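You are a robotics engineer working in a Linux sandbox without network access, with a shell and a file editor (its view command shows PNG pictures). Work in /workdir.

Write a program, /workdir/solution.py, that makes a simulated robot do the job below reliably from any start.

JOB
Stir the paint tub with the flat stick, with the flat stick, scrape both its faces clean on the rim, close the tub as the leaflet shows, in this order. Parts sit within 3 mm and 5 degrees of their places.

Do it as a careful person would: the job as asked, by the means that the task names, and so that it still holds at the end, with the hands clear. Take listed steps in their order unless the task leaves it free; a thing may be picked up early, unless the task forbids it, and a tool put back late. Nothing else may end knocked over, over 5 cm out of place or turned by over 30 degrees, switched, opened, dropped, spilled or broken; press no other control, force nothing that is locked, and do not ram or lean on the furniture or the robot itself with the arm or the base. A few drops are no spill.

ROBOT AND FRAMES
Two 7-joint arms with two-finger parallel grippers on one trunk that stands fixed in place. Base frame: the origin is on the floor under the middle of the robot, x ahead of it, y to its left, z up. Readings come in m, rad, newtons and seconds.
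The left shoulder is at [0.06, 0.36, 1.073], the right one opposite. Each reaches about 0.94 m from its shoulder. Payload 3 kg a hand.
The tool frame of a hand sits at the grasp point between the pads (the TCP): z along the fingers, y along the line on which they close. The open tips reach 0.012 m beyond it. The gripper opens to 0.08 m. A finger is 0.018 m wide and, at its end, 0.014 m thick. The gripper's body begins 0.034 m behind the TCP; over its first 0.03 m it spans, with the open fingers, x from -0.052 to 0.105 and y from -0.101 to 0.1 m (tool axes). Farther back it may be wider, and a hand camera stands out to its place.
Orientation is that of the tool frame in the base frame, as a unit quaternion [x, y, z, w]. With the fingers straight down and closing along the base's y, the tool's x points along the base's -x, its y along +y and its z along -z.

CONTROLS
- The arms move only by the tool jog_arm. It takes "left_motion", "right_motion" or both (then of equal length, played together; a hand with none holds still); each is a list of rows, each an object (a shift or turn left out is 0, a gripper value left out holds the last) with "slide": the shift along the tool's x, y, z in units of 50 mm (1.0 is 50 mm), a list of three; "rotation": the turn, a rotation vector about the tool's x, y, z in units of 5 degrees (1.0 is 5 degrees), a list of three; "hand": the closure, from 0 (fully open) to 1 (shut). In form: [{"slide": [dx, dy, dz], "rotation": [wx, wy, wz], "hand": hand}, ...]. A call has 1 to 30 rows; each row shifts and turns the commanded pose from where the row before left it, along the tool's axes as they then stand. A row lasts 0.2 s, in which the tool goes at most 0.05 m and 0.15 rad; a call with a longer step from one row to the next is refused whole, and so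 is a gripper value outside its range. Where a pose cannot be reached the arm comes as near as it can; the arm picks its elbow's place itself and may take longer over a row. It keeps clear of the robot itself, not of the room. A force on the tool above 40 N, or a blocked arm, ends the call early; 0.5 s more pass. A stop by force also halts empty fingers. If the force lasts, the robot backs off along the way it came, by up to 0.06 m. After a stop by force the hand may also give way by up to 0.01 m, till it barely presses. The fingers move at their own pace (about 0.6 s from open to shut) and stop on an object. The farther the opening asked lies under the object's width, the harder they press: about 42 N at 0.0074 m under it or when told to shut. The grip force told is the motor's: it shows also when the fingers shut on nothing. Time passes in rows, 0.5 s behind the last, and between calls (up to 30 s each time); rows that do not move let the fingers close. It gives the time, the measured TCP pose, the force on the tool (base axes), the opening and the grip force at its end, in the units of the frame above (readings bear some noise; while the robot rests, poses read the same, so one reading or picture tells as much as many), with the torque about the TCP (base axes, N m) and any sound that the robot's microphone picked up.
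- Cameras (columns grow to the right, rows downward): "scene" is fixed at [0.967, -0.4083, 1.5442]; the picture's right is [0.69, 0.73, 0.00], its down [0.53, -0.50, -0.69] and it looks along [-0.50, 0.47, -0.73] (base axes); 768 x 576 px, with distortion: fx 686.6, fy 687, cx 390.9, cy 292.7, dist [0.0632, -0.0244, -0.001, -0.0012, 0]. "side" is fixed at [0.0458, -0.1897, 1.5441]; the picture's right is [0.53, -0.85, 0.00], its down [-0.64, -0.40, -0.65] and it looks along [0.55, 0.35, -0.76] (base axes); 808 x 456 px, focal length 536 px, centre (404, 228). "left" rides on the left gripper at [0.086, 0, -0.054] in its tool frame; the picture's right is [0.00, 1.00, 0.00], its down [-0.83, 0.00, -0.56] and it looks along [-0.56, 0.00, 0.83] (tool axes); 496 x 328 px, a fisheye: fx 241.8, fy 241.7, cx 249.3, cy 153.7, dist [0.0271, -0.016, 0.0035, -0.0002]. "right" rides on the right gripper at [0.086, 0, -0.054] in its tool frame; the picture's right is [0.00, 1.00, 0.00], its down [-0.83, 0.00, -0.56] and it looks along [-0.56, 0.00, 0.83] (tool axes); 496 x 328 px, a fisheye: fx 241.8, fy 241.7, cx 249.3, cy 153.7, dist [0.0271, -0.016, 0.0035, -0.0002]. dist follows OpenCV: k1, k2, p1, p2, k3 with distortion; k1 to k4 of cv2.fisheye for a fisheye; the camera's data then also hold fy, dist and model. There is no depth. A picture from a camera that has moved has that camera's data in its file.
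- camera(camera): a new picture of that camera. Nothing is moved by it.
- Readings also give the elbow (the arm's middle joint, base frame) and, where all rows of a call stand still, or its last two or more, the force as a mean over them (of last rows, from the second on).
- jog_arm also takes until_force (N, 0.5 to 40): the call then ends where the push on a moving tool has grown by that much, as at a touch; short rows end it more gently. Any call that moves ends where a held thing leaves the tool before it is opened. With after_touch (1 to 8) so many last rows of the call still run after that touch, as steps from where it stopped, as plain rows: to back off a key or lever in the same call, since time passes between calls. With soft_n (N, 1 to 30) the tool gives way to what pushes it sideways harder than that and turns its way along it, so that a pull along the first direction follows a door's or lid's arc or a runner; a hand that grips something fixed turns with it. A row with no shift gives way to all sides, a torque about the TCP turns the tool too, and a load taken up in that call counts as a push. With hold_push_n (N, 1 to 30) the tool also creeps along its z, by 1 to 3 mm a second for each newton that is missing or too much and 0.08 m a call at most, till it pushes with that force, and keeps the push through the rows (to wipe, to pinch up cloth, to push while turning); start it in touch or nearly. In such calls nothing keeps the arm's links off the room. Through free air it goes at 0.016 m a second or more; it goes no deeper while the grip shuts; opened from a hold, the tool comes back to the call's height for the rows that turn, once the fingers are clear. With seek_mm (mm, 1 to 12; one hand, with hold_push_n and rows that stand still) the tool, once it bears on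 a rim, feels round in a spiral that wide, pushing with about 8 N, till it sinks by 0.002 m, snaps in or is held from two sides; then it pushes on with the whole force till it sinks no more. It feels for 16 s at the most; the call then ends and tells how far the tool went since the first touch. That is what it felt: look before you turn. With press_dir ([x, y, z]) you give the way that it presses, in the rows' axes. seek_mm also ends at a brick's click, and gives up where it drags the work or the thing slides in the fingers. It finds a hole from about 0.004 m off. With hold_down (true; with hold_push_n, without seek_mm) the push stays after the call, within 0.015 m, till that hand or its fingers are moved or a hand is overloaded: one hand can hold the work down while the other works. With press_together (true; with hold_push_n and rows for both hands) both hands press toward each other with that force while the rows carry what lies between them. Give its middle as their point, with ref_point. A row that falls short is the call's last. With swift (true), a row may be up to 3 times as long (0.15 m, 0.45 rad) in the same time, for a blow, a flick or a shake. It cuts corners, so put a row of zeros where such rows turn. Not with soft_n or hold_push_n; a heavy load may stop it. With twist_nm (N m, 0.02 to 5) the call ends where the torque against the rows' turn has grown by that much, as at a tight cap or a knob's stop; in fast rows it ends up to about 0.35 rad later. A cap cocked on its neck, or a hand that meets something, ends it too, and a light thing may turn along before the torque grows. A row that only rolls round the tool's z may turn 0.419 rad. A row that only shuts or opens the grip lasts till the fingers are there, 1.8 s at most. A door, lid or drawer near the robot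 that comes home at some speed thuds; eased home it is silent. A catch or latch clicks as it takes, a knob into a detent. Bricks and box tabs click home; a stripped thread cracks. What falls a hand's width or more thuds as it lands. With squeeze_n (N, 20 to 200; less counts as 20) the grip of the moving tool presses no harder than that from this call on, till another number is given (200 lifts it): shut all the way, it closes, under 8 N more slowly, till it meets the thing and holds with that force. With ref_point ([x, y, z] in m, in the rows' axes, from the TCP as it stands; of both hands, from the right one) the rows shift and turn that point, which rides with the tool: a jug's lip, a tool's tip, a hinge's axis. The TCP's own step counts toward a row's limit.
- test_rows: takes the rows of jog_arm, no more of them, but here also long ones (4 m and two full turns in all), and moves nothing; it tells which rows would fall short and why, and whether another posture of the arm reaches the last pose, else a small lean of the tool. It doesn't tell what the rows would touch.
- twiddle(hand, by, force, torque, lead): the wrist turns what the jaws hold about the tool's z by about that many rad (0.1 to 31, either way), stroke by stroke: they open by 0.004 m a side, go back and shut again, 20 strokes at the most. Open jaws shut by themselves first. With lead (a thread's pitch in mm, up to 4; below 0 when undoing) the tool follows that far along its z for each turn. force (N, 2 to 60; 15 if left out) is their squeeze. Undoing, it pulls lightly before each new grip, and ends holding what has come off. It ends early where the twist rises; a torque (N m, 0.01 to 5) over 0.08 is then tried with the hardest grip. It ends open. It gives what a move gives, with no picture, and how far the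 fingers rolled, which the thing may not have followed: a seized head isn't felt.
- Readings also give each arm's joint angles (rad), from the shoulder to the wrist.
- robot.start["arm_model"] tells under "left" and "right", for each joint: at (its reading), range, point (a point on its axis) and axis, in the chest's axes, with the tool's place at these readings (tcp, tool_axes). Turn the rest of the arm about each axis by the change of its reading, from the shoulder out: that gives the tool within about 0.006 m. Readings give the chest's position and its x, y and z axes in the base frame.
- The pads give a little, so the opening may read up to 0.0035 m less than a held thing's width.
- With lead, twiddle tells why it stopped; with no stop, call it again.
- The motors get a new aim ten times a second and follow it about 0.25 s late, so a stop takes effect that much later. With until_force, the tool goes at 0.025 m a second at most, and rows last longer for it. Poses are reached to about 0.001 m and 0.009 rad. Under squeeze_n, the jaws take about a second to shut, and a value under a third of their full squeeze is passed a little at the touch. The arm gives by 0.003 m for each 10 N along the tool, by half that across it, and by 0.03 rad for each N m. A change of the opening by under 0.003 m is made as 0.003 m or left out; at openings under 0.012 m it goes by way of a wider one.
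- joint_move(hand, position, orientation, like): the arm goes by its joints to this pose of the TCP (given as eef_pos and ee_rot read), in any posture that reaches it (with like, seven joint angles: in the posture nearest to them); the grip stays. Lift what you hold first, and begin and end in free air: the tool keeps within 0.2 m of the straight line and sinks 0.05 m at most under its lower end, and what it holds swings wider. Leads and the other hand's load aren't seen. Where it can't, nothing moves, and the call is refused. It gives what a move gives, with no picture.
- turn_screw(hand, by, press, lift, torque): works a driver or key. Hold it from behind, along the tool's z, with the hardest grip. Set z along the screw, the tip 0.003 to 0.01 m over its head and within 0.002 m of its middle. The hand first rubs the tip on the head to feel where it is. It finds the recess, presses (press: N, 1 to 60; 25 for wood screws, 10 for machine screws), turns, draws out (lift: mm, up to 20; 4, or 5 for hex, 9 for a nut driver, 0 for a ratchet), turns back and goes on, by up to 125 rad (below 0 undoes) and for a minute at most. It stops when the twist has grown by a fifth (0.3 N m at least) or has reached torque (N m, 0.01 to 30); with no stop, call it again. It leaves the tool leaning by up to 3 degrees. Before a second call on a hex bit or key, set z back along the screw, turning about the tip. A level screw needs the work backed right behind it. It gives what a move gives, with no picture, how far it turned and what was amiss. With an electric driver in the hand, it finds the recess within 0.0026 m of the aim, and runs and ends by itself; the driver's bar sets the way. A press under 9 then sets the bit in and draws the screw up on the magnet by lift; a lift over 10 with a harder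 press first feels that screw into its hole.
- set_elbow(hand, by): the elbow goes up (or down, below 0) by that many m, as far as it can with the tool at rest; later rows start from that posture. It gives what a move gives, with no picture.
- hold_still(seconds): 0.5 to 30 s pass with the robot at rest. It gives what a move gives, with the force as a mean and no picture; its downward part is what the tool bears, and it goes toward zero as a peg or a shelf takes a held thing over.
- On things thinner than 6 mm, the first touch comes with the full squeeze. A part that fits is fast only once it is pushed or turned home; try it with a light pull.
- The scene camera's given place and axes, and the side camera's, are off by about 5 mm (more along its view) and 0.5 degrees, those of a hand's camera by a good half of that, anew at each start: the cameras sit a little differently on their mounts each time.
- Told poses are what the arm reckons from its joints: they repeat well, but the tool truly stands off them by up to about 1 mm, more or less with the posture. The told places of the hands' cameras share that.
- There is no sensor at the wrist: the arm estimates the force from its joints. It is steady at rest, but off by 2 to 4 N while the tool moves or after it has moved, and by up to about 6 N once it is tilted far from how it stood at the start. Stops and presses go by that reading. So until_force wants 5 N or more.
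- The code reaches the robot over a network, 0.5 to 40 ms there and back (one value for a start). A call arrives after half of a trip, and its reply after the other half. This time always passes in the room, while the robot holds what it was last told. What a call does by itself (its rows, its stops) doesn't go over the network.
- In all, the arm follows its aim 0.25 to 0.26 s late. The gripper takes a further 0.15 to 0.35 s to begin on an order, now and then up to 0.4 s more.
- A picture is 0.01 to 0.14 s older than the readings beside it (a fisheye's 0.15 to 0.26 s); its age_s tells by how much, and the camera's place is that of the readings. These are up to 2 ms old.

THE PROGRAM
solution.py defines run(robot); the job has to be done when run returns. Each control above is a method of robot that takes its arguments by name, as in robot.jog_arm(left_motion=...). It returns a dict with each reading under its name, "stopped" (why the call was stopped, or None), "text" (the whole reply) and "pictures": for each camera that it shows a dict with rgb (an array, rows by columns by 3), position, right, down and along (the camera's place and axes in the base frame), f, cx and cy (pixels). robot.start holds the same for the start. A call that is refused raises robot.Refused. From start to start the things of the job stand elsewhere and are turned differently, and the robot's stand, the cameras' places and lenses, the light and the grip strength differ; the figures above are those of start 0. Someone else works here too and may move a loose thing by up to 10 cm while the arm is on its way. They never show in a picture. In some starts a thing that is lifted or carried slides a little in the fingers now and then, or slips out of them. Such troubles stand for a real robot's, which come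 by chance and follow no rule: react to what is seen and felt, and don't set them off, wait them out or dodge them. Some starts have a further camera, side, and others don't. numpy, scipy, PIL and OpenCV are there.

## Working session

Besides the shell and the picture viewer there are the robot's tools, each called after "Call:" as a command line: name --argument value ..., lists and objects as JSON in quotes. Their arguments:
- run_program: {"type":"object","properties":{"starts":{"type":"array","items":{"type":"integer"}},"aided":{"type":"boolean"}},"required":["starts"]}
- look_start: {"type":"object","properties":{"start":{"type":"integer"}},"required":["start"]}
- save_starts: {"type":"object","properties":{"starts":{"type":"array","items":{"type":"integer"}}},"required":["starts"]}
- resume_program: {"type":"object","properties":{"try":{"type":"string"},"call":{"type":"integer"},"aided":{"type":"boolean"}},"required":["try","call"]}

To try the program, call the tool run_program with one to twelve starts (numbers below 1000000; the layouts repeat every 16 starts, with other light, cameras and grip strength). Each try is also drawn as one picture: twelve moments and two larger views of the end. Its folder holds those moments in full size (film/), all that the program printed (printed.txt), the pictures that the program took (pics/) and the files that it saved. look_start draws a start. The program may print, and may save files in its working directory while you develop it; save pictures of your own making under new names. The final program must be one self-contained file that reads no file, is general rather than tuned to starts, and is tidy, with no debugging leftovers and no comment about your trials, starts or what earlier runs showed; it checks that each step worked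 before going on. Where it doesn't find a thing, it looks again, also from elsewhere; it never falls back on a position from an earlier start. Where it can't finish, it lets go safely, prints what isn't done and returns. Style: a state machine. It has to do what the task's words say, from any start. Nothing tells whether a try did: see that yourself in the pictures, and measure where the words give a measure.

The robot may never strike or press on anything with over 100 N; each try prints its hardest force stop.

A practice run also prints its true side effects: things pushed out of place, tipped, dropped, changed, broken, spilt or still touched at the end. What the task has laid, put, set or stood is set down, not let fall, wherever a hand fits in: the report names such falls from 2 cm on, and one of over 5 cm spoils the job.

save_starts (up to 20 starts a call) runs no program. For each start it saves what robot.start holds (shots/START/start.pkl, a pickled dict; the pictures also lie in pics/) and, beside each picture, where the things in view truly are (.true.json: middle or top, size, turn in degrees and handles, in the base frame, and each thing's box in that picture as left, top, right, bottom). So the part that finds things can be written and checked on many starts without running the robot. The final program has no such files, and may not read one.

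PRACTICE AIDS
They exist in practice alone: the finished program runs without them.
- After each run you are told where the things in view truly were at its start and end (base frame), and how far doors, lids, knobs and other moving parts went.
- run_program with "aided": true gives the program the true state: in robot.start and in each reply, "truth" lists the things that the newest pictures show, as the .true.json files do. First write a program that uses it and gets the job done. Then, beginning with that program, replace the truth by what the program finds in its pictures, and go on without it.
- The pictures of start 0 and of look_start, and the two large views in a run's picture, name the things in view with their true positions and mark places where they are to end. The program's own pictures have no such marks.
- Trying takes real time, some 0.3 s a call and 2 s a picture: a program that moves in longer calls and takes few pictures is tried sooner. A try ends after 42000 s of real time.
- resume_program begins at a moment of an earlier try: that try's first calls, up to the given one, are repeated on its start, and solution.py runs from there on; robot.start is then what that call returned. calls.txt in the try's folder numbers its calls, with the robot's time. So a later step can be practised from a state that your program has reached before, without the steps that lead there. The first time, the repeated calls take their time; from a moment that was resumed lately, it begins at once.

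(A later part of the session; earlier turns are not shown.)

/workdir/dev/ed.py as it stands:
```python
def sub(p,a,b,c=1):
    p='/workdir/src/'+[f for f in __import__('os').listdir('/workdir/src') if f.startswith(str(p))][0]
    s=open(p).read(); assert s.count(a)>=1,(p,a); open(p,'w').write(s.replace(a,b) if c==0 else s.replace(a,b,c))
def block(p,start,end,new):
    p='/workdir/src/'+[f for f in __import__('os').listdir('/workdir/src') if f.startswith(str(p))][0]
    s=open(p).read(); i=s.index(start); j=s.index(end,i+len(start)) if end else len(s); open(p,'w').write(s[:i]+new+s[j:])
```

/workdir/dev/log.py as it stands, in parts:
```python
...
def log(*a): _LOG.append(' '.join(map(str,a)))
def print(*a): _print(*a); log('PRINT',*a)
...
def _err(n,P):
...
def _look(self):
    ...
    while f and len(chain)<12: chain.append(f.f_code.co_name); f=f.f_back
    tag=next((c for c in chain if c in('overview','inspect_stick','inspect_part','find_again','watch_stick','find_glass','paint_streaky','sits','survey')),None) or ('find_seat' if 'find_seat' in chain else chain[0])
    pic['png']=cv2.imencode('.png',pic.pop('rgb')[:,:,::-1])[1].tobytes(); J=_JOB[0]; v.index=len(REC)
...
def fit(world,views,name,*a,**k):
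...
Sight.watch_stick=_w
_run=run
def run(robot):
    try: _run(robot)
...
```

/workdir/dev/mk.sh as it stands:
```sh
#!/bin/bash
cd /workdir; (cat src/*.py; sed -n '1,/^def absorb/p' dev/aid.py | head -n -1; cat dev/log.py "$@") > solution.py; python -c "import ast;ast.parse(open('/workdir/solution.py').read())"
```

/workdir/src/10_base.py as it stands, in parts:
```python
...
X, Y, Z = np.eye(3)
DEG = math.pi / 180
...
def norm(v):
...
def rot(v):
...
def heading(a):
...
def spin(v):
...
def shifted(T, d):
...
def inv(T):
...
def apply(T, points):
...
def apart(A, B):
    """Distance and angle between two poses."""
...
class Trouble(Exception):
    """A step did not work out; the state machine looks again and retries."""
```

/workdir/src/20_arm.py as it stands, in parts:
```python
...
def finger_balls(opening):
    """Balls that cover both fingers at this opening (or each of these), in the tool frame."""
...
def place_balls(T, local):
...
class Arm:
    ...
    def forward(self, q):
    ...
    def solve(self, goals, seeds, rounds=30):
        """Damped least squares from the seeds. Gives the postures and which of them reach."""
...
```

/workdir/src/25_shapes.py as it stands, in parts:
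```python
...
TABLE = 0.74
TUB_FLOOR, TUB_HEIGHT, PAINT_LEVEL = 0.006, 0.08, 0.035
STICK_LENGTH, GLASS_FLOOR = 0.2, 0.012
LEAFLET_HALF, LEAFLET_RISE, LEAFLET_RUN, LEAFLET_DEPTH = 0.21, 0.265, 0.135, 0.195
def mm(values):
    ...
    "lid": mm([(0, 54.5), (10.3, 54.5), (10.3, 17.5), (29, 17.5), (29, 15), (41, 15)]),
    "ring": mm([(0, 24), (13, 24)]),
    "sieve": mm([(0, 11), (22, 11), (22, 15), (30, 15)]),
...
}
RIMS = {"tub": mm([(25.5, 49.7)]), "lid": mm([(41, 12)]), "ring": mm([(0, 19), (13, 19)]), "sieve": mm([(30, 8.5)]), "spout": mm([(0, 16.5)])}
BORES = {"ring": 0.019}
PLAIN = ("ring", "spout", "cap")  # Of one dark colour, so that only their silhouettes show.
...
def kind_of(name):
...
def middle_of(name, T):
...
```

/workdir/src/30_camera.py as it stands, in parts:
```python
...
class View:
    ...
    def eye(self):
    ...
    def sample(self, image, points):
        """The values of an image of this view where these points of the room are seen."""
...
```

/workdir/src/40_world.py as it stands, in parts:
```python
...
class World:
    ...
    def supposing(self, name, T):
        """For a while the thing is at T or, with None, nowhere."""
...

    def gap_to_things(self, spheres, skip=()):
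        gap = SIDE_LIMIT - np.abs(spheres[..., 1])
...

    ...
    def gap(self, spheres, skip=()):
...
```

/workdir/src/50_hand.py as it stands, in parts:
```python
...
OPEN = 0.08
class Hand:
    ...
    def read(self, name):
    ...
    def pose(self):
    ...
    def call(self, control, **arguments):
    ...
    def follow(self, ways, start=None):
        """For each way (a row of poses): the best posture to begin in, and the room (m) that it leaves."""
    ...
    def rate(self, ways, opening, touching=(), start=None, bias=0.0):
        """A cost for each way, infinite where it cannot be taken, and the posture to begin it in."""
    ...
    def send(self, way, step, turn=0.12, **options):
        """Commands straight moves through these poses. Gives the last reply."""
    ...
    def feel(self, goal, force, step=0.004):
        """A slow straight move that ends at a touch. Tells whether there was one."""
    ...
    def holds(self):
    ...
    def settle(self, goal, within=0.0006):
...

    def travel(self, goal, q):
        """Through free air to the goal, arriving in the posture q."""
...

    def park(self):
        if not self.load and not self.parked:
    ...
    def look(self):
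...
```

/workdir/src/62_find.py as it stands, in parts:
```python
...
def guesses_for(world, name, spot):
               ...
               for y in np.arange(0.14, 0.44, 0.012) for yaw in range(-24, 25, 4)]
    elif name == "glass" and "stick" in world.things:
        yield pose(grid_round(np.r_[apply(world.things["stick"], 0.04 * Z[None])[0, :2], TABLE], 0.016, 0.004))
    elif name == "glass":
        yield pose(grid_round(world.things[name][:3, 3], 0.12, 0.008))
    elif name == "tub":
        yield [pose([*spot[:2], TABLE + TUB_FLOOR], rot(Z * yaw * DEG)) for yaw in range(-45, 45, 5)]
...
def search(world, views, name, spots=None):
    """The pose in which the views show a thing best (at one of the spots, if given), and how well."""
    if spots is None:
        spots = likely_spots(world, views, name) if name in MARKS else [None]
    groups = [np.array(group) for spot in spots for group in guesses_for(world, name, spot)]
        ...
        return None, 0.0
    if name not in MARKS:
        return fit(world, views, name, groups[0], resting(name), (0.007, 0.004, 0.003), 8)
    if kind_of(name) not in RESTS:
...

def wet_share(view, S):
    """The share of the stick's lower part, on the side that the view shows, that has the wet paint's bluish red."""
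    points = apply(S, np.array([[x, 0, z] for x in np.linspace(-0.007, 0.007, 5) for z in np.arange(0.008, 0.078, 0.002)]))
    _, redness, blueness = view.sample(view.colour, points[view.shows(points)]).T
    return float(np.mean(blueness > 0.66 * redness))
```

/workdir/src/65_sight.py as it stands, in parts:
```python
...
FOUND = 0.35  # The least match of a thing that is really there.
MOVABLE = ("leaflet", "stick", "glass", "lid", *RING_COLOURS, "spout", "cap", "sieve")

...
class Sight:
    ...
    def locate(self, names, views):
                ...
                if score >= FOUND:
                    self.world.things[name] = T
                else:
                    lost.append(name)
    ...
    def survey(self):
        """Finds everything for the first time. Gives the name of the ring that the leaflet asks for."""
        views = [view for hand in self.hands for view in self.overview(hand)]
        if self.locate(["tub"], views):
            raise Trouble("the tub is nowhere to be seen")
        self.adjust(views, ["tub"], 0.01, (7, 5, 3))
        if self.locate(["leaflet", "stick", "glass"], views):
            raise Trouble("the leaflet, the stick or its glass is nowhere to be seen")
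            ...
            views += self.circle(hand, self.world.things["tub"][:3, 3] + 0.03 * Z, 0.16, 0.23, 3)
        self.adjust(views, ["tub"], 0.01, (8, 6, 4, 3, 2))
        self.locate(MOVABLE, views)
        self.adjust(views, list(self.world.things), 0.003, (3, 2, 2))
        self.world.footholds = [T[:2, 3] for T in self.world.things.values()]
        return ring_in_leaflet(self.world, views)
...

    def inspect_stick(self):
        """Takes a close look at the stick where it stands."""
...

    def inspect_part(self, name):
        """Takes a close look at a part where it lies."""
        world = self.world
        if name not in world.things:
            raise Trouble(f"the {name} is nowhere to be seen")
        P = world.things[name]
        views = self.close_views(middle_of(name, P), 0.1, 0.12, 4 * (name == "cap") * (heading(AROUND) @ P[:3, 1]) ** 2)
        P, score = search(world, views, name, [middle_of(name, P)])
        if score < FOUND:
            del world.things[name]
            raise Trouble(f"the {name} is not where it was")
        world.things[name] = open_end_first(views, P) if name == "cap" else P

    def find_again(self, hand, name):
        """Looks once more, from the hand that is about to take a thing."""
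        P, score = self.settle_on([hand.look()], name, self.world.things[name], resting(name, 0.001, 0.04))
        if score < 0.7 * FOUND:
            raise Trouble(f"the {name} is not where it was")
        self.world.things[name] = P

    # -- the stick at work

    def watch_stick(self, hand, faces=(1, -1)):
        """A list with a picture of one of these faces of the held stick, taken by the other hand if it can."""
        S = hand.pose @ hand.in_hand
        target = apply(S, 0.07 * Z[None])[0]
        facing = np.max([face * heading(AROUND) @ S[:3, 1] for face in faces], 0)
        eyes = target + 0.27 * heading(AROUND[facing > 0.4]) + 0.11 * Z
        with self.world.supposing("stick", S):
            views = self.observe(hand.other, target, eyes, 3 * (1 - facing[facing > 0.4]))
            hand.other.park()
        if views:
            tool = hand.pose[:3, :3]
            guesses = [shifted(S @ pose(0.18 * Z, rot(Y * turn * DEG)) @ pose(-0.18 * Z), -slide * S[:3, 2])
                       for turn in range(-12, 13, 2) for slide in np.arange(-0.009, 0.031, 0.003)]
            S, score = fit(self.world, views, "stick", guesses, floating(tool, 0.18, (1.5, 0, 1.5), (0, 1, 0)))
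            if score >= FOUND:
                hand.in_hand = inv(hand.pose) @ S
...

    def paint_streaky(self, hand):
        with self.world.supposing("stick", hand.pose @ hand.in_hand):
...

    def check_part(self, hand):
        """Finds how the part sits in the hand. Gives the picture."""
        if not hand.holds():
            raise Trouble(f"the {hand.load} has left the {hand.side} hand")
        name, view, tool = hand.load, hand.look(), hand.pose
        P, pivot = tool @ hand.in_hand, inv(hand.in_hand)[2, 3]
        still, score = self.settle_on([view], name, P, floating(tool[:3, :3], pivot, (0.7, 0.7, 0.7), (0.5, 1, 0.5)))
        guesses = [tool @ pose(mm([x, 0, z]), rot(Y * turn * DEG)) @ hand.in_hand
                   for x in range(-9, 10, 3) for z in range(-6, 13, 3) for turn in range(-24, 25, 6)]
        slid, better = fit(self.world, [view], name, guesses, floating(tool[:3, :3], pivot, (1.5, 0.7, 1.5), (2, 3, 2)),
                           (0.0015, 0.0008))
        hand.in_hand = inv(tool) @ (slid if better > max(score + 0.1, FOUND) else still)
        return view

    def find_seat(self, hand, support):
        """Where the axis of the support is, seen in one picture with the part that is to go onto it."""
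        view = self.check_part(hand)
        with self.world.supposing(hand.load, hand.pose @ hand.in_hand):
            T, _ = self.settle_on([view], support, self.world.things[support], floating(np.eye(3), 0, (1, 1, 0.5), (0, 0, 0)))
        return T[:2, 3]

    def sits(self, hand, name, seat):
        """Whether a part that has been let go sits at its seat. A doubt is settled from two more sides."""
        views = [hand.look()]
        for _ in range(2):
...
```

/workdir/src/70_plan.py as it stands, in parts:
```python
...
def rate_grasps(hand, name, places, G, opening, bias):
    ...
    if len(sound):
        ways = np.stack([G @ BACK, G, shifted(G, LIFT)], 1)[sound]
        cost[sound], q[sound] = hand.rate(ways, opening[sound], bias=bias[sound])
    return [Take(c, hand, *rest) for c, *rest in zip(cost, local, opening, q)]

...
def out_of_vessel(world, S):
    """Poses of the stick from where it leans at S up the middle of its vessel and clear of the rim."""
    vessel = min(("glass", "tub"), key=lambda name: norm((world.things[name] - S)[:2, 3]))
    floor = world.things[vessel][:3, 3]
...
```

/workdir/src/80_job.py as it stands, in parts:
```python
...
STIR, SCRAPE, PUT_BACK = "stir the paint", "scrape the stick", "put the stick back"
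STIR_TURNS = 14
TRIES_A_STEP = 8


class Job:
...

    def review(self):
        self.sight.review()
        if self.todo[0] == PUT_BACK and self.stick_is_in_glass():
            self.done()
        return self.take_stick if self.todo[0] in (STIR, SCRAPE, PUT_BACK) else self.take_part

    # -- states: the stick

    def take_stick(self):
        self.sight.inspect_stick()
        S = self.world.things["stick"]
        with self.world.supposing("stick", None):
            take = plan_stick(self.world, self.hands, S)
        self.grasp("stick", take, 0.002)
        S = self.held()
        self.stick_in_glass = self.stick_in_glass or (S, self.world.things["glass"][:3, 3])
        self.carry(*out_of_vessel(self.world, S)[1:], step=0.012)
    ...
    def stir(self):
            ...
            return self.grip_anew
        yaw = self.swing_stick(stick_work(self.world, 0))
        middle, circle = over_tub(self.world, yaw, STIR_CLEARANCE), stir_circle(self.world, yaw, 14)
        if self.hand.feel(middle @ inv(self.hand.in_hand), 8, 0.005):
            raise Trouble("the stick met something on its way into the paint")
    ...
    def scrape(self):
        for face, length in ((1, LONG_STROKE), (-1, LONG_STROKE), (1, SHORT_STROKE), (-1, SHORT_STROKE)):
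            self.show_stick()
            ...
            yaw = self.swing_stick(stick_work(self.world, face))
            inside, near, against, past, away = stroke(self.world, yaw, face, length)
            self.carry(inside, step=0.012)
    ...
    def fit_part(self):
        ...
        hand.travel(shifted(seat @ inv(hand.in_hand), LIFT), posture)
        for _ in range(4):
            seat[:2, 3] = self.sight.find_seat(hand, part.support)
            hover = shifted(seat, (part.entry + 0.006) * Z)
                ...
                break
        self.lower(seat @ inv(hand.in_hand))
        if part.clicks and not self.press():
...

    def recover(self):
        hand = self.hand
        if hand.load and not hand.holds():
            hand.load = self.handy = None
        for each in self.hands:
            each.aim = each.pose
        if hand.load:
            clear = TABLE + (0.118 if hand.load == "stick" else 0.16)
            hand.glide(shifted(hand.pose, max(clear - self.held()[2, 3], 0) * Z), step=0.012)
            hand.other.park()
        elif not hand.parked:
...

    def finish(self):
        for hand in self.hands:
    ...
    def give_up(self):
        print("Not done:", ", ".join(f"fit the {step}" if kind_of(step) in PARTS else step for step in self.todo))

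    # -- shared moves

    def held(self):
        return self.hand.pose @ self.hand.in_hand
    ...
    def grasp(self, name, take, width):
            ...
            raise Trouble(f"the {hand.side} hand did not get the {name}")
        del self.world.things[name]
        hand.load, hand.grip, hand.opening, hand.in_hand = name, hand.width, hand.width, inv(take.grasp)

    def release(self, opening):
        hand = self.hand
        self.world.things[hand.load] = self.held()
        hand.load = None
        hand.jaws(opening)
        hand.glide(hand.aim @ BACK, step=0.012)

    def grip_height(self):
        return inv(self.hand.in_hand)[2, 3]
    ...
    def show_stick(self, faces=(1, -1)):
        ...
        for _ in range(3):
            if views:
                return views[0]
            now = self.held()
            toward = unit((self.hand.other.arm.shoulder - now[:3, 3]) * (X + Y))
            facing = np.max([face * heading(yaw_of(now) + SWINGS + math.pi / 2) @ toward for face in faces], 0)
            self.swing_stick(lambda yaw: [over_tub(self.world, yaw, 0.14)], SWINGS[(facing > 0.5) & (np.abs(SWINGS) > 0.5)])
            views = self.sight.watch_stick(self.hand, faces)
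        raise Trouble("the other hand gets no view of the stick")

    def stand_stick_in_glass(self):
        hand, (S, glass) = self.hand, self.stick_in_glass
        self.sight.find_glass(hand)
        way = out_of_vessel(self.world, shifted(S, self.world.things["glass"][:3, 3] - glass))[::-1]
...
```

View /workdir/my/m.png

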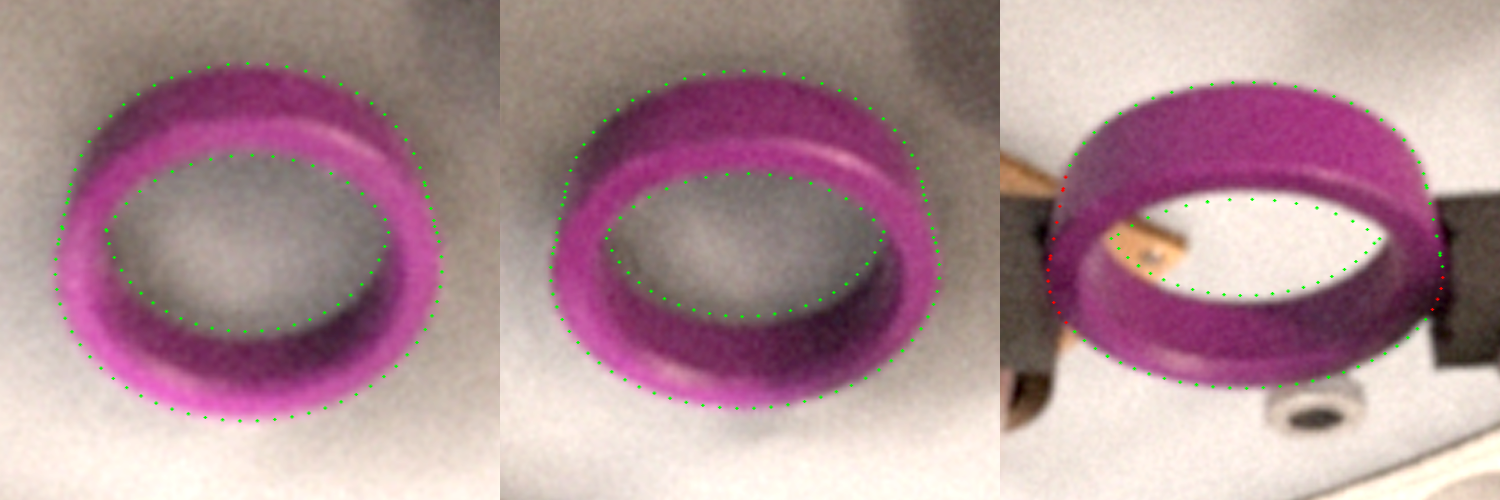

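```bash
cd /workdir && python - <<'E'
exec(open('/workdir/dev/ed.py').read())
sub(25,'"ring": mm([(0, 24), (13, 24)])','"ring": mm([(0.4, 23.7), (12.3, 23.7)])'); sub(25,'mm([(0, 19), (13, 19)])','mm([(0.4, 19.3), (12.3, 19.3)])'); sub(25,'"ring": 0.019}','"ring": 0.0193}')
# routes
block(50,'    def travel(self, goal, q):','    def park(','''    def route_to(self, end):
        """Postures that lead through free air to the posture end, or None."""
        ends = np.array([self.joints, end])
        if self.route_room(ends[None])[0] >= 0:
            return ends
        lifts = np.array([[0.0, 0.04, 0.08, 0.14, 0.2, 0.28]]).T * Z
        raised = [self.arm.solve(np.array([shifted(T, d) for d in lifts]), np.tile(q, (6, 1)))[0]
                  for T, q in zip(self.arm.forward(ends), ends)]
        for spread in (0.0, 0.1, 0.2, 0.35, 0.5):
            routes = np.array([[ends[0], a, (a + b) / 2, b, end] for a in raised[0] for b in raised[1]])
            routes[:, 2] = np.clip(routes[:, 2] + self.random.normal(0, spread, (len(routes), 7)),
                                   self.arm.low + 0.05, self.arm.high - 0.05)
            routes = routes[self.route_room(routes) >= 0]
            if len(routes):
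                route = routes[np.linalg.norm(np.diff(routes, axis=1), axis=2).sum(1).argmin()]
                route = route if spread else np.delete(route, 2, 0)
                return route[np.r_[True, np.abs(np.diff(route, axis=0)).max(1) > 1e-3]]
        return None

    def travel(self, goal, q, route=None):
        """Through free air to the goal, arriving in the posture q."""
        route = self.route_to(q) if route is None else route
        if route is None:
            raise Trouble(f"no clear way for the {self.side} arm")
        for a, b in zip(route, route[1:]):
            n = math.ceil(max(np.abs(b - a)[:6].max() / 0.9, abs(b[6] - a[6]) / 2.5, 0.01))
            for k in range(1, n + 1):
                via = a + (b - a) * k / n
                T = goal if np.allclose(via, q) else self.arm.forward(via)[0]
                try:
                    reply = self.call("joint_move", hand=self.side, position=T[:3, 3].tolist(),
                                      orientation=Rotation.from_matrix(T[:3, :3]).as_quat().tolist(),
                                      like=via.tolist())
                except self.robot.Refused as refusal:
                    raise Trouble(f"no way for the {self.side} arm: {refusal}") from None
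                self.aim = self.pose if reply["stopped"] else T
                if reply["stopped"]:
                    raise Trouble(f"the {self.side} arm was stopped: {reply['stopped']}")

    def go(self, goals, bias=0.0):
        """Through free air to the easiest of the goals. Tells whether any could be reached."""
        self.other.park()
        cost, q = self.rate(goals[:, None], self.opening, bias=bias)
        cost += 0.05 * np.abs(q - self.joints).sum(1)
        for best in np.argsort(cost)[:min(np.isfinite(cost).sum(), 4)]:
            route = self.route_to(q[best])
            if route is not None:
                self.travel(goals[best], q[best], route)
                return True
        return False

''')
sub(40,'''    def gap_to_things(''','''    def put(self, name, T):
        """Notes where a thing is; what has been fitted to the tub goes along with it."""
        if name == "tub" and name in self.things:
            shift = (T - self.things[name])[:3, 3]
            self.things.update({part: shifted(self.things[part], shift) for part in self.stack})
        self.things[name] = T

    def gap_to_things(''')
sub(62,'''    elif name == "glass" and "stick" in world.things:
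        yield pose(grid_round(np.r_[apply(world.things["stick"], 0.04 * Z[None])[0, :2], TABLE], 0.016, 0.004))
    elif name == "glass":
        yield pose(grid_round(world.things[name][:3, 3], 0.12, 0.008))
''','''    elif name in ("glass", "tub") and name in world.things:
        yield [pose(point, rot(Z * yaw * DEG)) for point in grid_round(world.things[name][:3, 3], 0.12, 0.008)
               for yaw in ((-30, 0, 30) if name == "tub" else (0,))]
    elif name == "glass" and "stick" in world.things:
        yield pose(grid_round(np.r_[apply(world.things["stick"], 0.04 * Z[None])[0, :2], TABLE], 0.016, 0.004))
    elif name == "glass":
        return
''')
sub(62,'''    if spots is None:
        spots = likely_spots(world, views, name) if name in MARKS else [None]''','''    marked = name in MARKS and name not in world.stack or name == "tub" and name not in world.things
    if spots is None:
        spots = likely_spots(world, views, name) if marked else [None]''')
sub(62,'    if name not in MARKS:\n','    if not marked:\n')
block(62,'def wet_share(',None,'''def wet_share(view, S):
    """The share of the stick's lower part, on the face that the view shows, that is much bluer than its bare wood."""
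    def blueness(low, high):
        points = apply(S, np.array([[x, 0, z] for x in np.linspace(-0.006, 0.006, 5) for z in np.arange(low, high, 0.002)]))
        return view.sample(view.colour, points)[:, 2]

    return float(np.mean(blueness(0.008, 0.078) > np.median(blueness(0.12, 0.15)) + 0.46))
''')
sub(65,'self.world.things[name] = T\n                else','self.world.put(name, T)\n                else')
sub(65,'''        self.locate(MOVABLE, views)
''','''        self.locate(SMALL, views)
''')
sub(65,'''MOVABLE = ("leaflet", "stick", "glass", "lid", *RING_COLOURS, "spout", "cap", "sieve")''','''TALL = ("tub", "leaflet", "stick", "glass")
SMALL = ("lid", *RING_COLOURS, "spout", "cap", "sieve")''')
sub(65,'''        if self.locate(["leaflet", "stick", "glass"], views):''','''        if self.locate(TALL[1:], views):''')
sub(65,'''        self.adjust(views, ["tub"], 0.01, (8, 6, 4, 3, 2))
''','''        self.adjust(views, ["tub"], 0.01, (8, 6, 4, 3, 2))
        for name in TALL[1:]:
            self.world.things[name] = fit(self.world, views, name, [self.world.things[name]], resting(name, 0.004))[0]
''')
sub(65,'''        views = [view for hand in self.hands for view in self.overview(hand)]
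        if self.locate(["tub"]''','''        self.world.things.clear()
        views = [view for hand in self.hands for view in self.overview(hand)]
        if self.locate(["tub"]''')
block(65,'    def review(self):','    def inspect_stick(','''    def review(self):
        """Checks that things are still where they were, and searches for those that are not. Gives the lost ones."""
        world, views = self.world, []
        doubtful = [name for name in TALL + SMALL if name not in world.stack[1:]]
        for hand in sorted(self.hands, key=lambda hand: hand.parked):
            views += self.overview(hand)
            doubtful = [name for name in doubtful if name not in world.things
                        or match(world, views, name, world.things[name][None], 0.002)[0] < FOUND]
            if not doubtful:
                return []
        last_seen = {name: world.things.pop(name) for name in doubtful if name in world.things and name not in VESSELS}
        lost = self.locate(doubtful, views)
        world.things.update({name: T for name, T in last_seen.items() if name in lost})
        return lost

''')
sub(25,'''STICK_LENGTH, GLASS''','''VESSELS = ("glass", "tub")
STICK_LENGTH, GLASS''')
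sub(62,'name in ("glass", "tub") and','name in VESSELS and'); sub(70,'min(("glass", "tub"),','min(VESSELS,')
block(65,'    def inspect_part(self, name):','    # -- the stick at work','''    def inspect_part(self, name):
        """Takes a close look at a part where it lies: on the table or, badly fitted, on the tub."""
        world = self.world
        if name not in world.things:
            raise Trouble(f"the {name} is nowhere to be seen")
        P = world.things[name]
        views = self.close_views(middle_of(name, P), 0.1, 0.12, 4 * (name == "cap") * (heading(AROUND) @ P[:3, 1]) ** 2)
        if P[2, 3] > TABLE + TUB_HEIGHT / 2:
            P, score = fit(world, views, name, [P], floating(np.eye(3), 0, (3, 3, 3), (6, 6, 0)))
        else:
            P, score = search(world, views, name, [middle_of(name, P)])
        if score < FOUND:
            del world.things[name]
            raise Trouble(f"the {name} is not where it was")
        world.things[name] = open_end_first(views, P) if name == "cap" else P

    def find_again(self, hand, name, shift=0.001, turn=0.04):
        """Looks once more at a thing that the hand is about to touch."""
        P, score = self.settle_on([hand.look()], name, self.world.things[name], resting(name, shift, turn))
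        if score < 0.7 * FOUND:
            raise Trouble(f"the {name} is not where it was")
        self.world.put(name, P)

    def find_vessel(self, hand, name):
        """Finds the tub or the empty glass while this hand holds something."""
        T, views = self.world.things[name], [hand.look()]
        with self.world.supposing(hand.load, hand.pose @ hand.in_hand):
            views += self.circle(hand.other, middle_of(name, T), 0.22, 0.24, 2)
            hand.other.park()
        T, score = fit(self.world, views, name, [T], resting(name))
        if score < FOUND:
            T, score = search(self.world, views, name)
        if score < 0.7 * FOUND:
            raise Trouble(f"the {name} is nowhere to be seen")
        self.world.put(name, T)

''')
block(65,'''        if views:
            tool = hand.pose[:3, :3]''','    def paint_streaky','''        if views:
            tool, along = hand.pose, hand.in_hand[:3, 2]
            guesses = [tool @ spin(Y * turn * DEG) @ shifted(hand.in_hand, -slide * along)
                       for turn in range(-12, 13, 2) for slide in np.arange(-0.009, 0.031, 0.003)]
            S, score = fit(self.world, views, "stick", guesses, floating(tool[:3, :3], 0.18, (1.5, 0, 1.5), (0, 1, 0)))
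            if score >= FOUND:
                hand.in_hand = inv(tool) @ S
                return views
        return []

''')
block(65,'    def check_part(self, hand):','    def sits(','''    def check_part(self, hand):
        """Checks that the part sits in the hand as before, or finds how it has slid. Gives the picture."""
        if not hand.holds():
            raise Trouble(f"the {hand.load} has left the {hand.side} hand")
        name, view, tool = hand.load, hand.look(), hand.pose
        score = match(self.world, [view], name, (tool @ hand.in_hand)[None])[0]
        guesses = [tool @ pose(mm([x, 0, z]), rot(Y * turn * DEG)) @ hand.in_hand
                   for x in range(-9, 10, 3) for z in range(-6, 13, 3) for turn in range(-24, 25, 6)]
        give = floating(tool[:3, :3], inv(hand.in_hand)[2, 3], (1.5, 0.7, 1.5), (1, 3, 1))
        slid, better = fit(self.world, [view], name, guesses, give, (0.0015, 0.0008))
        if better > max(score + 0.15, FOUND):
            hand.in_hand = inv(tool) @ slid
        return view

    def find_seat(self, hand, support):
        """Finds the support in one picture with the part that is to go onto it. Tells whether it was seen."""
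        view = self.check_part(hand)
        with self.world.supposing(hand.load, hand.pose @ hand.in_hand):
            T, score = self.settle_on([view], support, self.world.things[support], resting(support, 0.001, 0.02))
        if score >= 0.7 * FOUND:
            self.world.put(support, T)
        return score >= 0.7 * FOUND

''')
sub(80,'''        self.sight.review()
        if self.todo[0] == PUT_BACK and self.stick_is_in_glass():''','''        lost = self.sight.review()
        if self.todo[0] == PUT_BACK and "stick" not in lost and self.stick_is_in_glass():''')
sub(80,'''        yaw = self.swing_stick(stick_work(self.world, 0))
''','''        yaw = self.swing_stick(stick_work(self.world, 0))
        self.sight.find_again(self.hand, "tub")
''')
sub(80,'''((1, LONG_STROKE), (-1, LONG_STROKE), (1, SHORT_STROKE), (-1, SHORT_STROKE)):''','''STROKES:''')
sub(80,'''STIR_TURNS = 14
''','''STIR_TURNS = 14
# The long strokes dip the stick's tip again, so short ones follow.
STROKES = [(face, length) for length in (LONG_STROKE, SHORT_STROKE, SHORT_STROKE) for face in (1, -1)]
''')
sub(80,'''            inside, near, against''','''            self.sight.find_again(self.hand, "tub")
            inside, near, against''')
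block(80,'''        for _ in range(4):
            seat[:2, 3]''','''        self.lower(seat''','''        for look in range(5):
            planned = hand.in_hand
            if not self.sight.find_seat(hand, part.support) and look:
                raise Trouble(f"the {part.support} is not where it was")
            if np.dot(apart(planned, hand.in_hand), [1, 0.05]) > 0.006:
                raise Trouble(f"the {name} has slid in the fingers")
            seat[:3, 3] = seat_of(self.world, name)[:3, 3]
            hover = shifted(seat, (part.entry + 0.006) * Z)
            error = apart(self.held(), hover)[0]
            self.carry(hover, step=0.012)
            hand.settle(hover @ inv(hand.in_hand))
            if error < 0.001:
                break
''')
block(80,'    def recover(self):','    def finish(','''    def recover(self):
        hand = self.hand
        if hand.load and not hand.holds():
            hand.load = self.handy = None
        self.retreat()
        if hand.load:
            self.sight.find_vessel(hand, "tub")
        return self.decide

''')
sub(80,'''        print("Not done:", ", ".join(f"fit the {step}" if kind_of(step) in PARTS else step for step in self.todo))
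''','''        print("Not done:", ", ".join(f"fit the {step}" if kind_of(step) in PARTS else step for step in self.todo))
        for move in (self.retreat, self.put_away, self.set_down, *(hand.park for hand in self.hands)):
            with contextlib.suppress(Trouble):
                move()
''')
sub(80,'''    def grip_height(self):''','''    def retreat(self):
        """Gets the working hand clear of things, as far as the arm can, and the other hand out of its way."""
        hand = self.hand
        for each in self.hands:
            each.aim = each.pose
        if hand.load:
            clear = TABLE + (0.118 if hand.load == "stick" else 0.16)
            hand.send([shifted(hand.pose, max(clear - self.held()[2, 3], 0) * Z)], 0.012)
            hand.other.park()
        elif self.world.gap(place_balls(hand.pose, finger_balls(hand.width))) < 0.06:
            hand.jaws(min(max(hand.opening, hand.width + JAW_ROOM), OPEN))
            hand.send([hand.pose @ BACK], 0.012)
            hand.call("hold_still", seconds=3)

    def put_away(self):
        """Brings what the hand holds to the glass, or to a free spot on the table, turned as it is."""
        hand = self.hand
        if hand.load == "stick":
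            self.stand_stick_in_glass()
        elif hand.load:
            spots = np.array([[*spot, TABLE + 0.1] for spot in free_spots(self.world)]).reshape(-1, 3)
            hand.go(pose(spots, hand.pose[:3, :3]))

    def set_down(self):
        hand = self.hand
        if hand.load:
            hand.feel(shifted(hand.pose, (TABLE - hand.pose[2, 3]) * Z), 6, 0.005)
            self.release(hand.grip + JAW_ROOM)

    def grip_height(self):''')
sub(80,'self.sight.find_glass(hand)','self.sight.find_vessel(hand, "glass")')
sub(80,'''        del self.world.things[name]
        hand.load, hand.grip, hand.opening, hand.in_hand = name, hand.width, hand.width, inv(take.grasp)
''','''        hand.load, hand.grip, hand.opening, hand.in_hand = name, hand.width, hand.width, inv(take.grasp)
        if name != "stick":
            with contextlib.suppress(Trouble):
                self.sight.find_again(hand, name, 0.002, 0.1)
            hand.in_hand = inv(hand.pose) @ self.world.things[name]
        del self.world.things[name]
''')
sub(70,'''opening[sound], bias=bias[sound])''','''opening[sound], touching, bias=bias[sound])''')
sub(70,'''        ways = np.stack([G @ BACK, G, shifted(G, LIFT)], 1)[sound]
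''','''        ways = np.stack([G @ BACK, G, shifted(G, LIFT)], 1)[sound]
        touching = hand.world.stack if places[..., 2, 3].min() > TABLE + TUB_HEIGHT / 2 else ()
''')
s=open('/workdir/dev/log.py').read().replace("'find_glass'","'find_vessel'")
s=s.replace("_run=run\n","""_cp=Sight.check_part
def _k(self,hand):
    T=hand.in_hand; v=_cp(self,hand); P=hand.pose@T; log('      held #%d was %.2f'%(v.index,match(self.world,[v],hand.load,P[None])[0]),_err(hand.load,P),'CHANGED %s %.0fdeg'%(np.round((hand.in_hand-T)[:3,3]*1000,1),apart(T,hand.in_hand)[1]/DEG) if hand.in_hand is not T else ''); return v
Sight.check_part=_k
_run=run
""")
open('/workdir/dev/log.py','w').write(s)
E
dev/mk.sh
```

```text
(no output)
```

Call:
run_program --starts '[48,49,50,51,52,53]' --aided true

```text
start 48: the program ran to its end; ended at 1113 s after 688 calls; force stops 0; side effects: none; picture: runs/020_start48/film.png
truly, at the start (base frame, m): flat stick middle [0.682, 0.089, 0.849], turned -80.0 degrees; paint tub middle [0.56, 0.018, 0.786], turned 0.0 degrees; purple ring middle [0.409, 0.037, 0.746], turned 7.0 degrees; sieve middle [0.513, 0.142, 0.755], turned -89.0 degrees; tub lid middle [0.416, -0.095, 0.76], turned 171.0 degrees; spout middle [0.774, -0.024, 0.76], turned -125.0 degrees; spout cap middle [0.708, -0.084, 0.748], turned 80.0 degrees; leaflet middle [0.516, 0.347, 0.873], turned -9.0 degrees; drip glass middle [0.685, 0.072, 0.79], turned 10.0 degrees
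truly, at the end (base frame, m): flat stick middle [0.684, 0.089, 0.845], turned -87.0 degrees; paint tub middle [0.561, 0.017, 0.786], turned 0.0 degrees; purple ring middle [0.561, 0.016, 0.836], turned 92.0 degrees; sieve middle [0.561, 0.017, 0.852], turned -49.0 degrees; tub lid middle [0.561, 0.017, 0.839], turned -179.0 degrees; spout middle [0.561, 0.017, 0.873], turned -48.0 degrees; spout cap middle [0.394, -0.03, 0.748], turned -25.0 degrees
Trying again: no clear way for the right arm.
Trying again: no clear way for the right arm.
Trying again: no clear way for the right arm.
Trying again: no clear way for the right arm.
Trying again: no clear way for the right arm.
Trying again: no clear way for the right arm.
Trying again: the spout does not go down to its seat.
Trying again: no way for the left arm: it found no way there; nothing moved.
Trying again: the spout does not go down to its seat.
Trying again: the spout is not where it was.
Trying again: the spout is not where it was.
Trying again: the tub is nowhere to be seen.
Trying again: the tub is nowhere to be seen.
Trying again: the tub is nowhere to be seen.
Trying again: the tub is nowhere to be seen.
Trying again: the tub is nowhere to be seen.
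Trying again: the tub is nowhere to be seen.
Not done: fit the cap

start 49: the program ran to its end; ended at 1106 s after 669 calls; force stops 0; side effects: none; picture: runs/020_start49/film.png
truly, at the start (base frame, m): flat stick middle [0.61, 0.157, 0.849], turned -89.0 degrees; paint tub middle [0.51, 0.018, 0.786], turned 0.0 degrees; purple ring middle [0.426, 0.146, 0.746], turned 44.0 degrees; sieve middle [0.66, -0.087, 0.755], turned -91.0 degrees; tub lid middle [0.349, -0.099, 0.76], turned -83.0 degrees; spout middle [0.807, -0.066, 0.76], turned 177.0 degrees; spout cap middle [0.773, 0.062, 0.748], turned 60.0 degrees; leaflet middle [0.451, 0.318, 0.873], turned 5.0 degrees; drip glass middle [0.61, 0.14, 0.79], turned 1.0 degrees; yellow ring middle [0.325, 0.133, 0.746], turned 0.0 degrees; green ring middle [0.285, 0.053, 0.746], turned 0.0 degrees
truly, at the end (base frame, m): flat stick middle [0.609, 0.157, 0.846], turned -84.0 degrees; paint tub middle [0.51, 0.017, 0.786], turned 6.0 degrees; purple ring middle [0.511, 0.017, 0.836], turned 18.0 degrees; sieve middle [0.511, 0.017, 0.852], turned 61.0 degrees; tub lid middle [0.51, 0.017, 0.839], turned -51.0 degrees; spout middle [0.51, 0.017, 0.873], turned -76.0 degrees; spout cap middle [0.51, 0.017, 0.894], turned -52.0 degrees
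Trying again: no clear way for the right arm.
Trying again: no clear way for the right arm.
Trying again: the glass is not where it was.
Trying again: the sieve does not go down to its seat.
Trying again: the sieve does not go down to its seat.
Trying again: the sieve does not go down to its seat.
Trying again: the cap has slid in the fingers.
Trying again: the cap does not go down to its seat.
Trying again: no clear way for the left arm.
Trying again: the cap has slid in the fingers.
Trying again: the tub is nowhere to be seen.
Trying again: the tub is nowhere to be seen.
Trying again: the cap does not sit in its place.
Trying again: the left hand met something on its way to the cap.
Not done: fit the cap

start 50: the program ran to its end; ended at 1202 s after 705 calls; force stops 0; side effects: none; picture: runs/020_start50/film.png
truly, at the start (base frame, m): flat stick middle [0.797, 0.106, 0.849], turned -73.0 degrees; paint tub middle [0.66, 0.068, 0.786], turned 0.0 degrees; purple ring middle [0.779, -0.059, 0.746], turned 153.0 degrees; sieve middle [0.667, -0.056, 0.755], turned -94.0 degrees; tub lid middle [0.466, -0.066, 0.76], turned 112.0 degrees; spout middle [0.511, 0.087, 0.76], turned 61.0 degrees; spout cap middle [0.545, 0.164, 0.748], turned -99.0 degrees; leaflet middle [0.674, 0.381, 0.873], turned 12.0 degrees; green ring middle [0.435, 0.103, 0.746], turned 0.0 degrees; drip glass middle [0.802, 0.089, 0.79], turned 17.0 degrees; yellow ring middle [0.475, 0.183, 0.746], turned 0.0 degrees
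truly, at the end (base frame, m): flat stick middle [0.796, 0.105, 0.845], turned -66.0 degrees; paint tub middle [0.661, 0.067, 0.786], turned 0.0 degrees; purple ring middle [0.66, 0.067, 0.836], turned 167.0 degrees; sieve middle [0.661, 0.066, 0.852], turned -77.0 degrees; tub lid middle [0.661, 0.067, 0.839], turned 140.0 degrees; spout middle [0.661, 0.067, 0.873], turned 64.0 degrees; spout cap middle [0.623, 0.225, 0.748], turned -53.0 degrees
Trying again: no clear way for the right arm.
Trying again: the glass is not where it was.
Trying again: the spout is not where it was.
Trying again: the cap has slid in the fingers.
Trying again: the cap does not go down to its seat.
Trying again: no clear way for the left arm.
Trying again: the cap does not go down to its seat.
Trying again: the cap does not go down to its seat.
Trying again: the cap does not go down to its seat.
Trying again: the cap does not go down to its seat.
Not done: fit the cap

start 51: the program ran to its end; ended at 770 s after 484 calls; force stops 0; side effects: none; picture: runs/020_start51/film.png
truly, at the start (base frame, m): flat stick middle [0.681, 0.022, 0.849], turned -122.0 degrees; paint tub middle [0.51, 0.018, 0.786], turned 0.0 degrees; purple ring middle [0.617, 0.128, 0.746], turned 34.0 degrees; sieve middle [0.808, 0.065, 0.755], turned -97.0 degrees; tub lid middle [0.342, -0.081, 0.76], turned 127.0 degrees; spout middle [0.543, -0.126, 0.76], turned 156.0 degrees; spout cap middle [0.729, -0.057, 0.748], turned -135.0 degrees; leaflet middle [0.458, 0.345, 0.873], turned -5.0 degrees; yellow ring middle [0.325, 0.133, 0.746], turned 0.0 degrees
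truly, at the end (base frame, m): flat stick middle [0.682, 0.023, 0.845], turned -124.0 degrees; paint tub middle [0.51, 0.018, 0.786], turned -1.0 degrees; purple ring middle [0.51, 0.018, 0.836], turned 23.0 degrees; sieve middle [0.509, 0.019, 0.852], turned -102.0 degrees; tub lid middle [0.51, 0.018, 0.839], turned 120.0 degrees; spout middle [0.571, -0.14, 0.766], turned -174.0 degrees; spout cap middle [0.729, -0.057, 0.748], turned -135.0 degrees; drip glass middle [0.673, 0.008, 0.79], turned -32.0 degrees; green ring middle [0.285, 0.053, 0.746], turned 0.0 degrees; yellow ring middle [0.325, 0.133, 0.746], turned 0.0 degrees
Trying again: the right hand was stopped: stopped in row 5 (right hand): the held thing left the tool; the commanded pose is now the measured one.
Trying again: the spout has slid in the fingers.
Trying again: no way for the left arm: it found no way there; nothing moved.
Trying again: no way for the left arm: it found no way there; nothing moved.
Trying again: no way for the left arm: it found no way there; nothing moved.
Trying again: no way for the left arm: it found no way there; nothing moved.
Trying again: no way for the left arm: it found no way there; nothing moved.
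Not done: fit the spout, fit the cap

start 52: the program ran to its end; ended at 707 s after 414 calls; force stops 0; side effects: none; picture: runs/020_start52/film.png
truly, at the start (base frame, m): flat stick middle [0.793, 0.121, 0.849], turned -89.0 degrees; paint tub middle [0.61, 0.118, 0.786], turned 0.0 degrees; purple ring middle [0.549, 0.231, 0.746], turned 130.0 degrees; sieve middle [0.615, 0.002, 0.755], turned -155.0 degrees; tub lid middle [0.415, -0.008, 0.76], turned -122.0 degrees; spout middle [0.81, 0.01, 0.76], turned -135.0 degrees; spout cap middle [0.575, -0.062, 0.748], turned -178.0 degrees; leaflet middle [0.591, 0.434, 0.873], turned 1.0 degrees; yellow ring middle [0.425, 0.233, 0.746], turned 0.0 degrees; green ring middle [0.385, 0.153, 0.746], turned 0.0 degrees
truly, at the end (base frame, m): flat stick middle [0.792, 0.121, 0.845], turned -84.0 degrees; paint tub middle [0.61, 0.117, 0.786], turned 3.0 degrees; purple ring middle [0.609, 0.118, 0.836], turned 122.0 degrees; sieve middle [0.61, 0.117, 0.852], turned 161.0 degrees; tub lid middle [0.61, 0.117, 0.839], turned -121.0 degrees; spout middle [0.61, 0.117, 0.873], turned -105.0 degrees; spout cap middle [0.61, 0.117, 0.894], turned 104.0 degrees
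Trying again: the sieve does not go down to its seat.
Trying again: the sieve does not go down to its seat.
The paint is stirred, the stick is scraped and the tub is closed.

start 53: the program ran to its end; ended at 1231 s after 729 calls; force stops 0; side effects: none; picture: runs/020_start53/film.png
truly, at the start (base frame, m): flat stick middle [0.647, -0.044, 0.849], turned -93.0 degrees; paint tub middle [0.51, 0.018, 0.786], turned 0.0 degrees; purple ring middle [0.389, -0.043, 0.746], turned 96.0 degrees; sieve middle [0.735, 0.012, 0.755], turned 51.0 degrees; tub lid middle [0.529, -0.123, 0.76], turned 87.0 degrees; spout middle [0.816, -0.049, 0.76], turned -123.0 degrees; spout cap middle [0.428, 0.114, 0.748], turned 17.0 degrees; leaflet middle [0.558, 0.335, 0.873], turned 15.0 degrees; drip glass middle [0.646, -0.062, 0.79], turned -3.0 degrees
truly, at the end (base frame, m): flat stick middle [0.646, -0.044, 0.846], turned -94.0 degrees; paint tub middle [0.51, 0.018, 0.786], turned 4.0 degrees; purple ring middle [0.51, 0.018, 0.836], turned 118.0 degrees; sieve middle [0.51, 0.018, 0.852], turned 47.0 degrees; tub lid middle [0.51, 0.018, 0.839], turned 101.0 degrees; spout middle [0.51, 0.018, 0.873], turned -76.0 degrees; spout cap middle [0.51, 0.019, 0.895], turned -101.0 degrees
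Trying again: no clear way for the right arm.
Trying again: no clear way for the right arm.
Trying again: no clear way for the right arm.
Trying again: no hand can take the cap where it lies.
Trying again: the cap does not go down to its seat.
Trying again: no clear way for the right arm.
Trying again: the cap does not go down to its seat.
Trying again: no clear way for the right arm.
Trying again: the cap does not go down to its seat.
Trying again: no clear way for the right arm.
Not done: fit the cap
```

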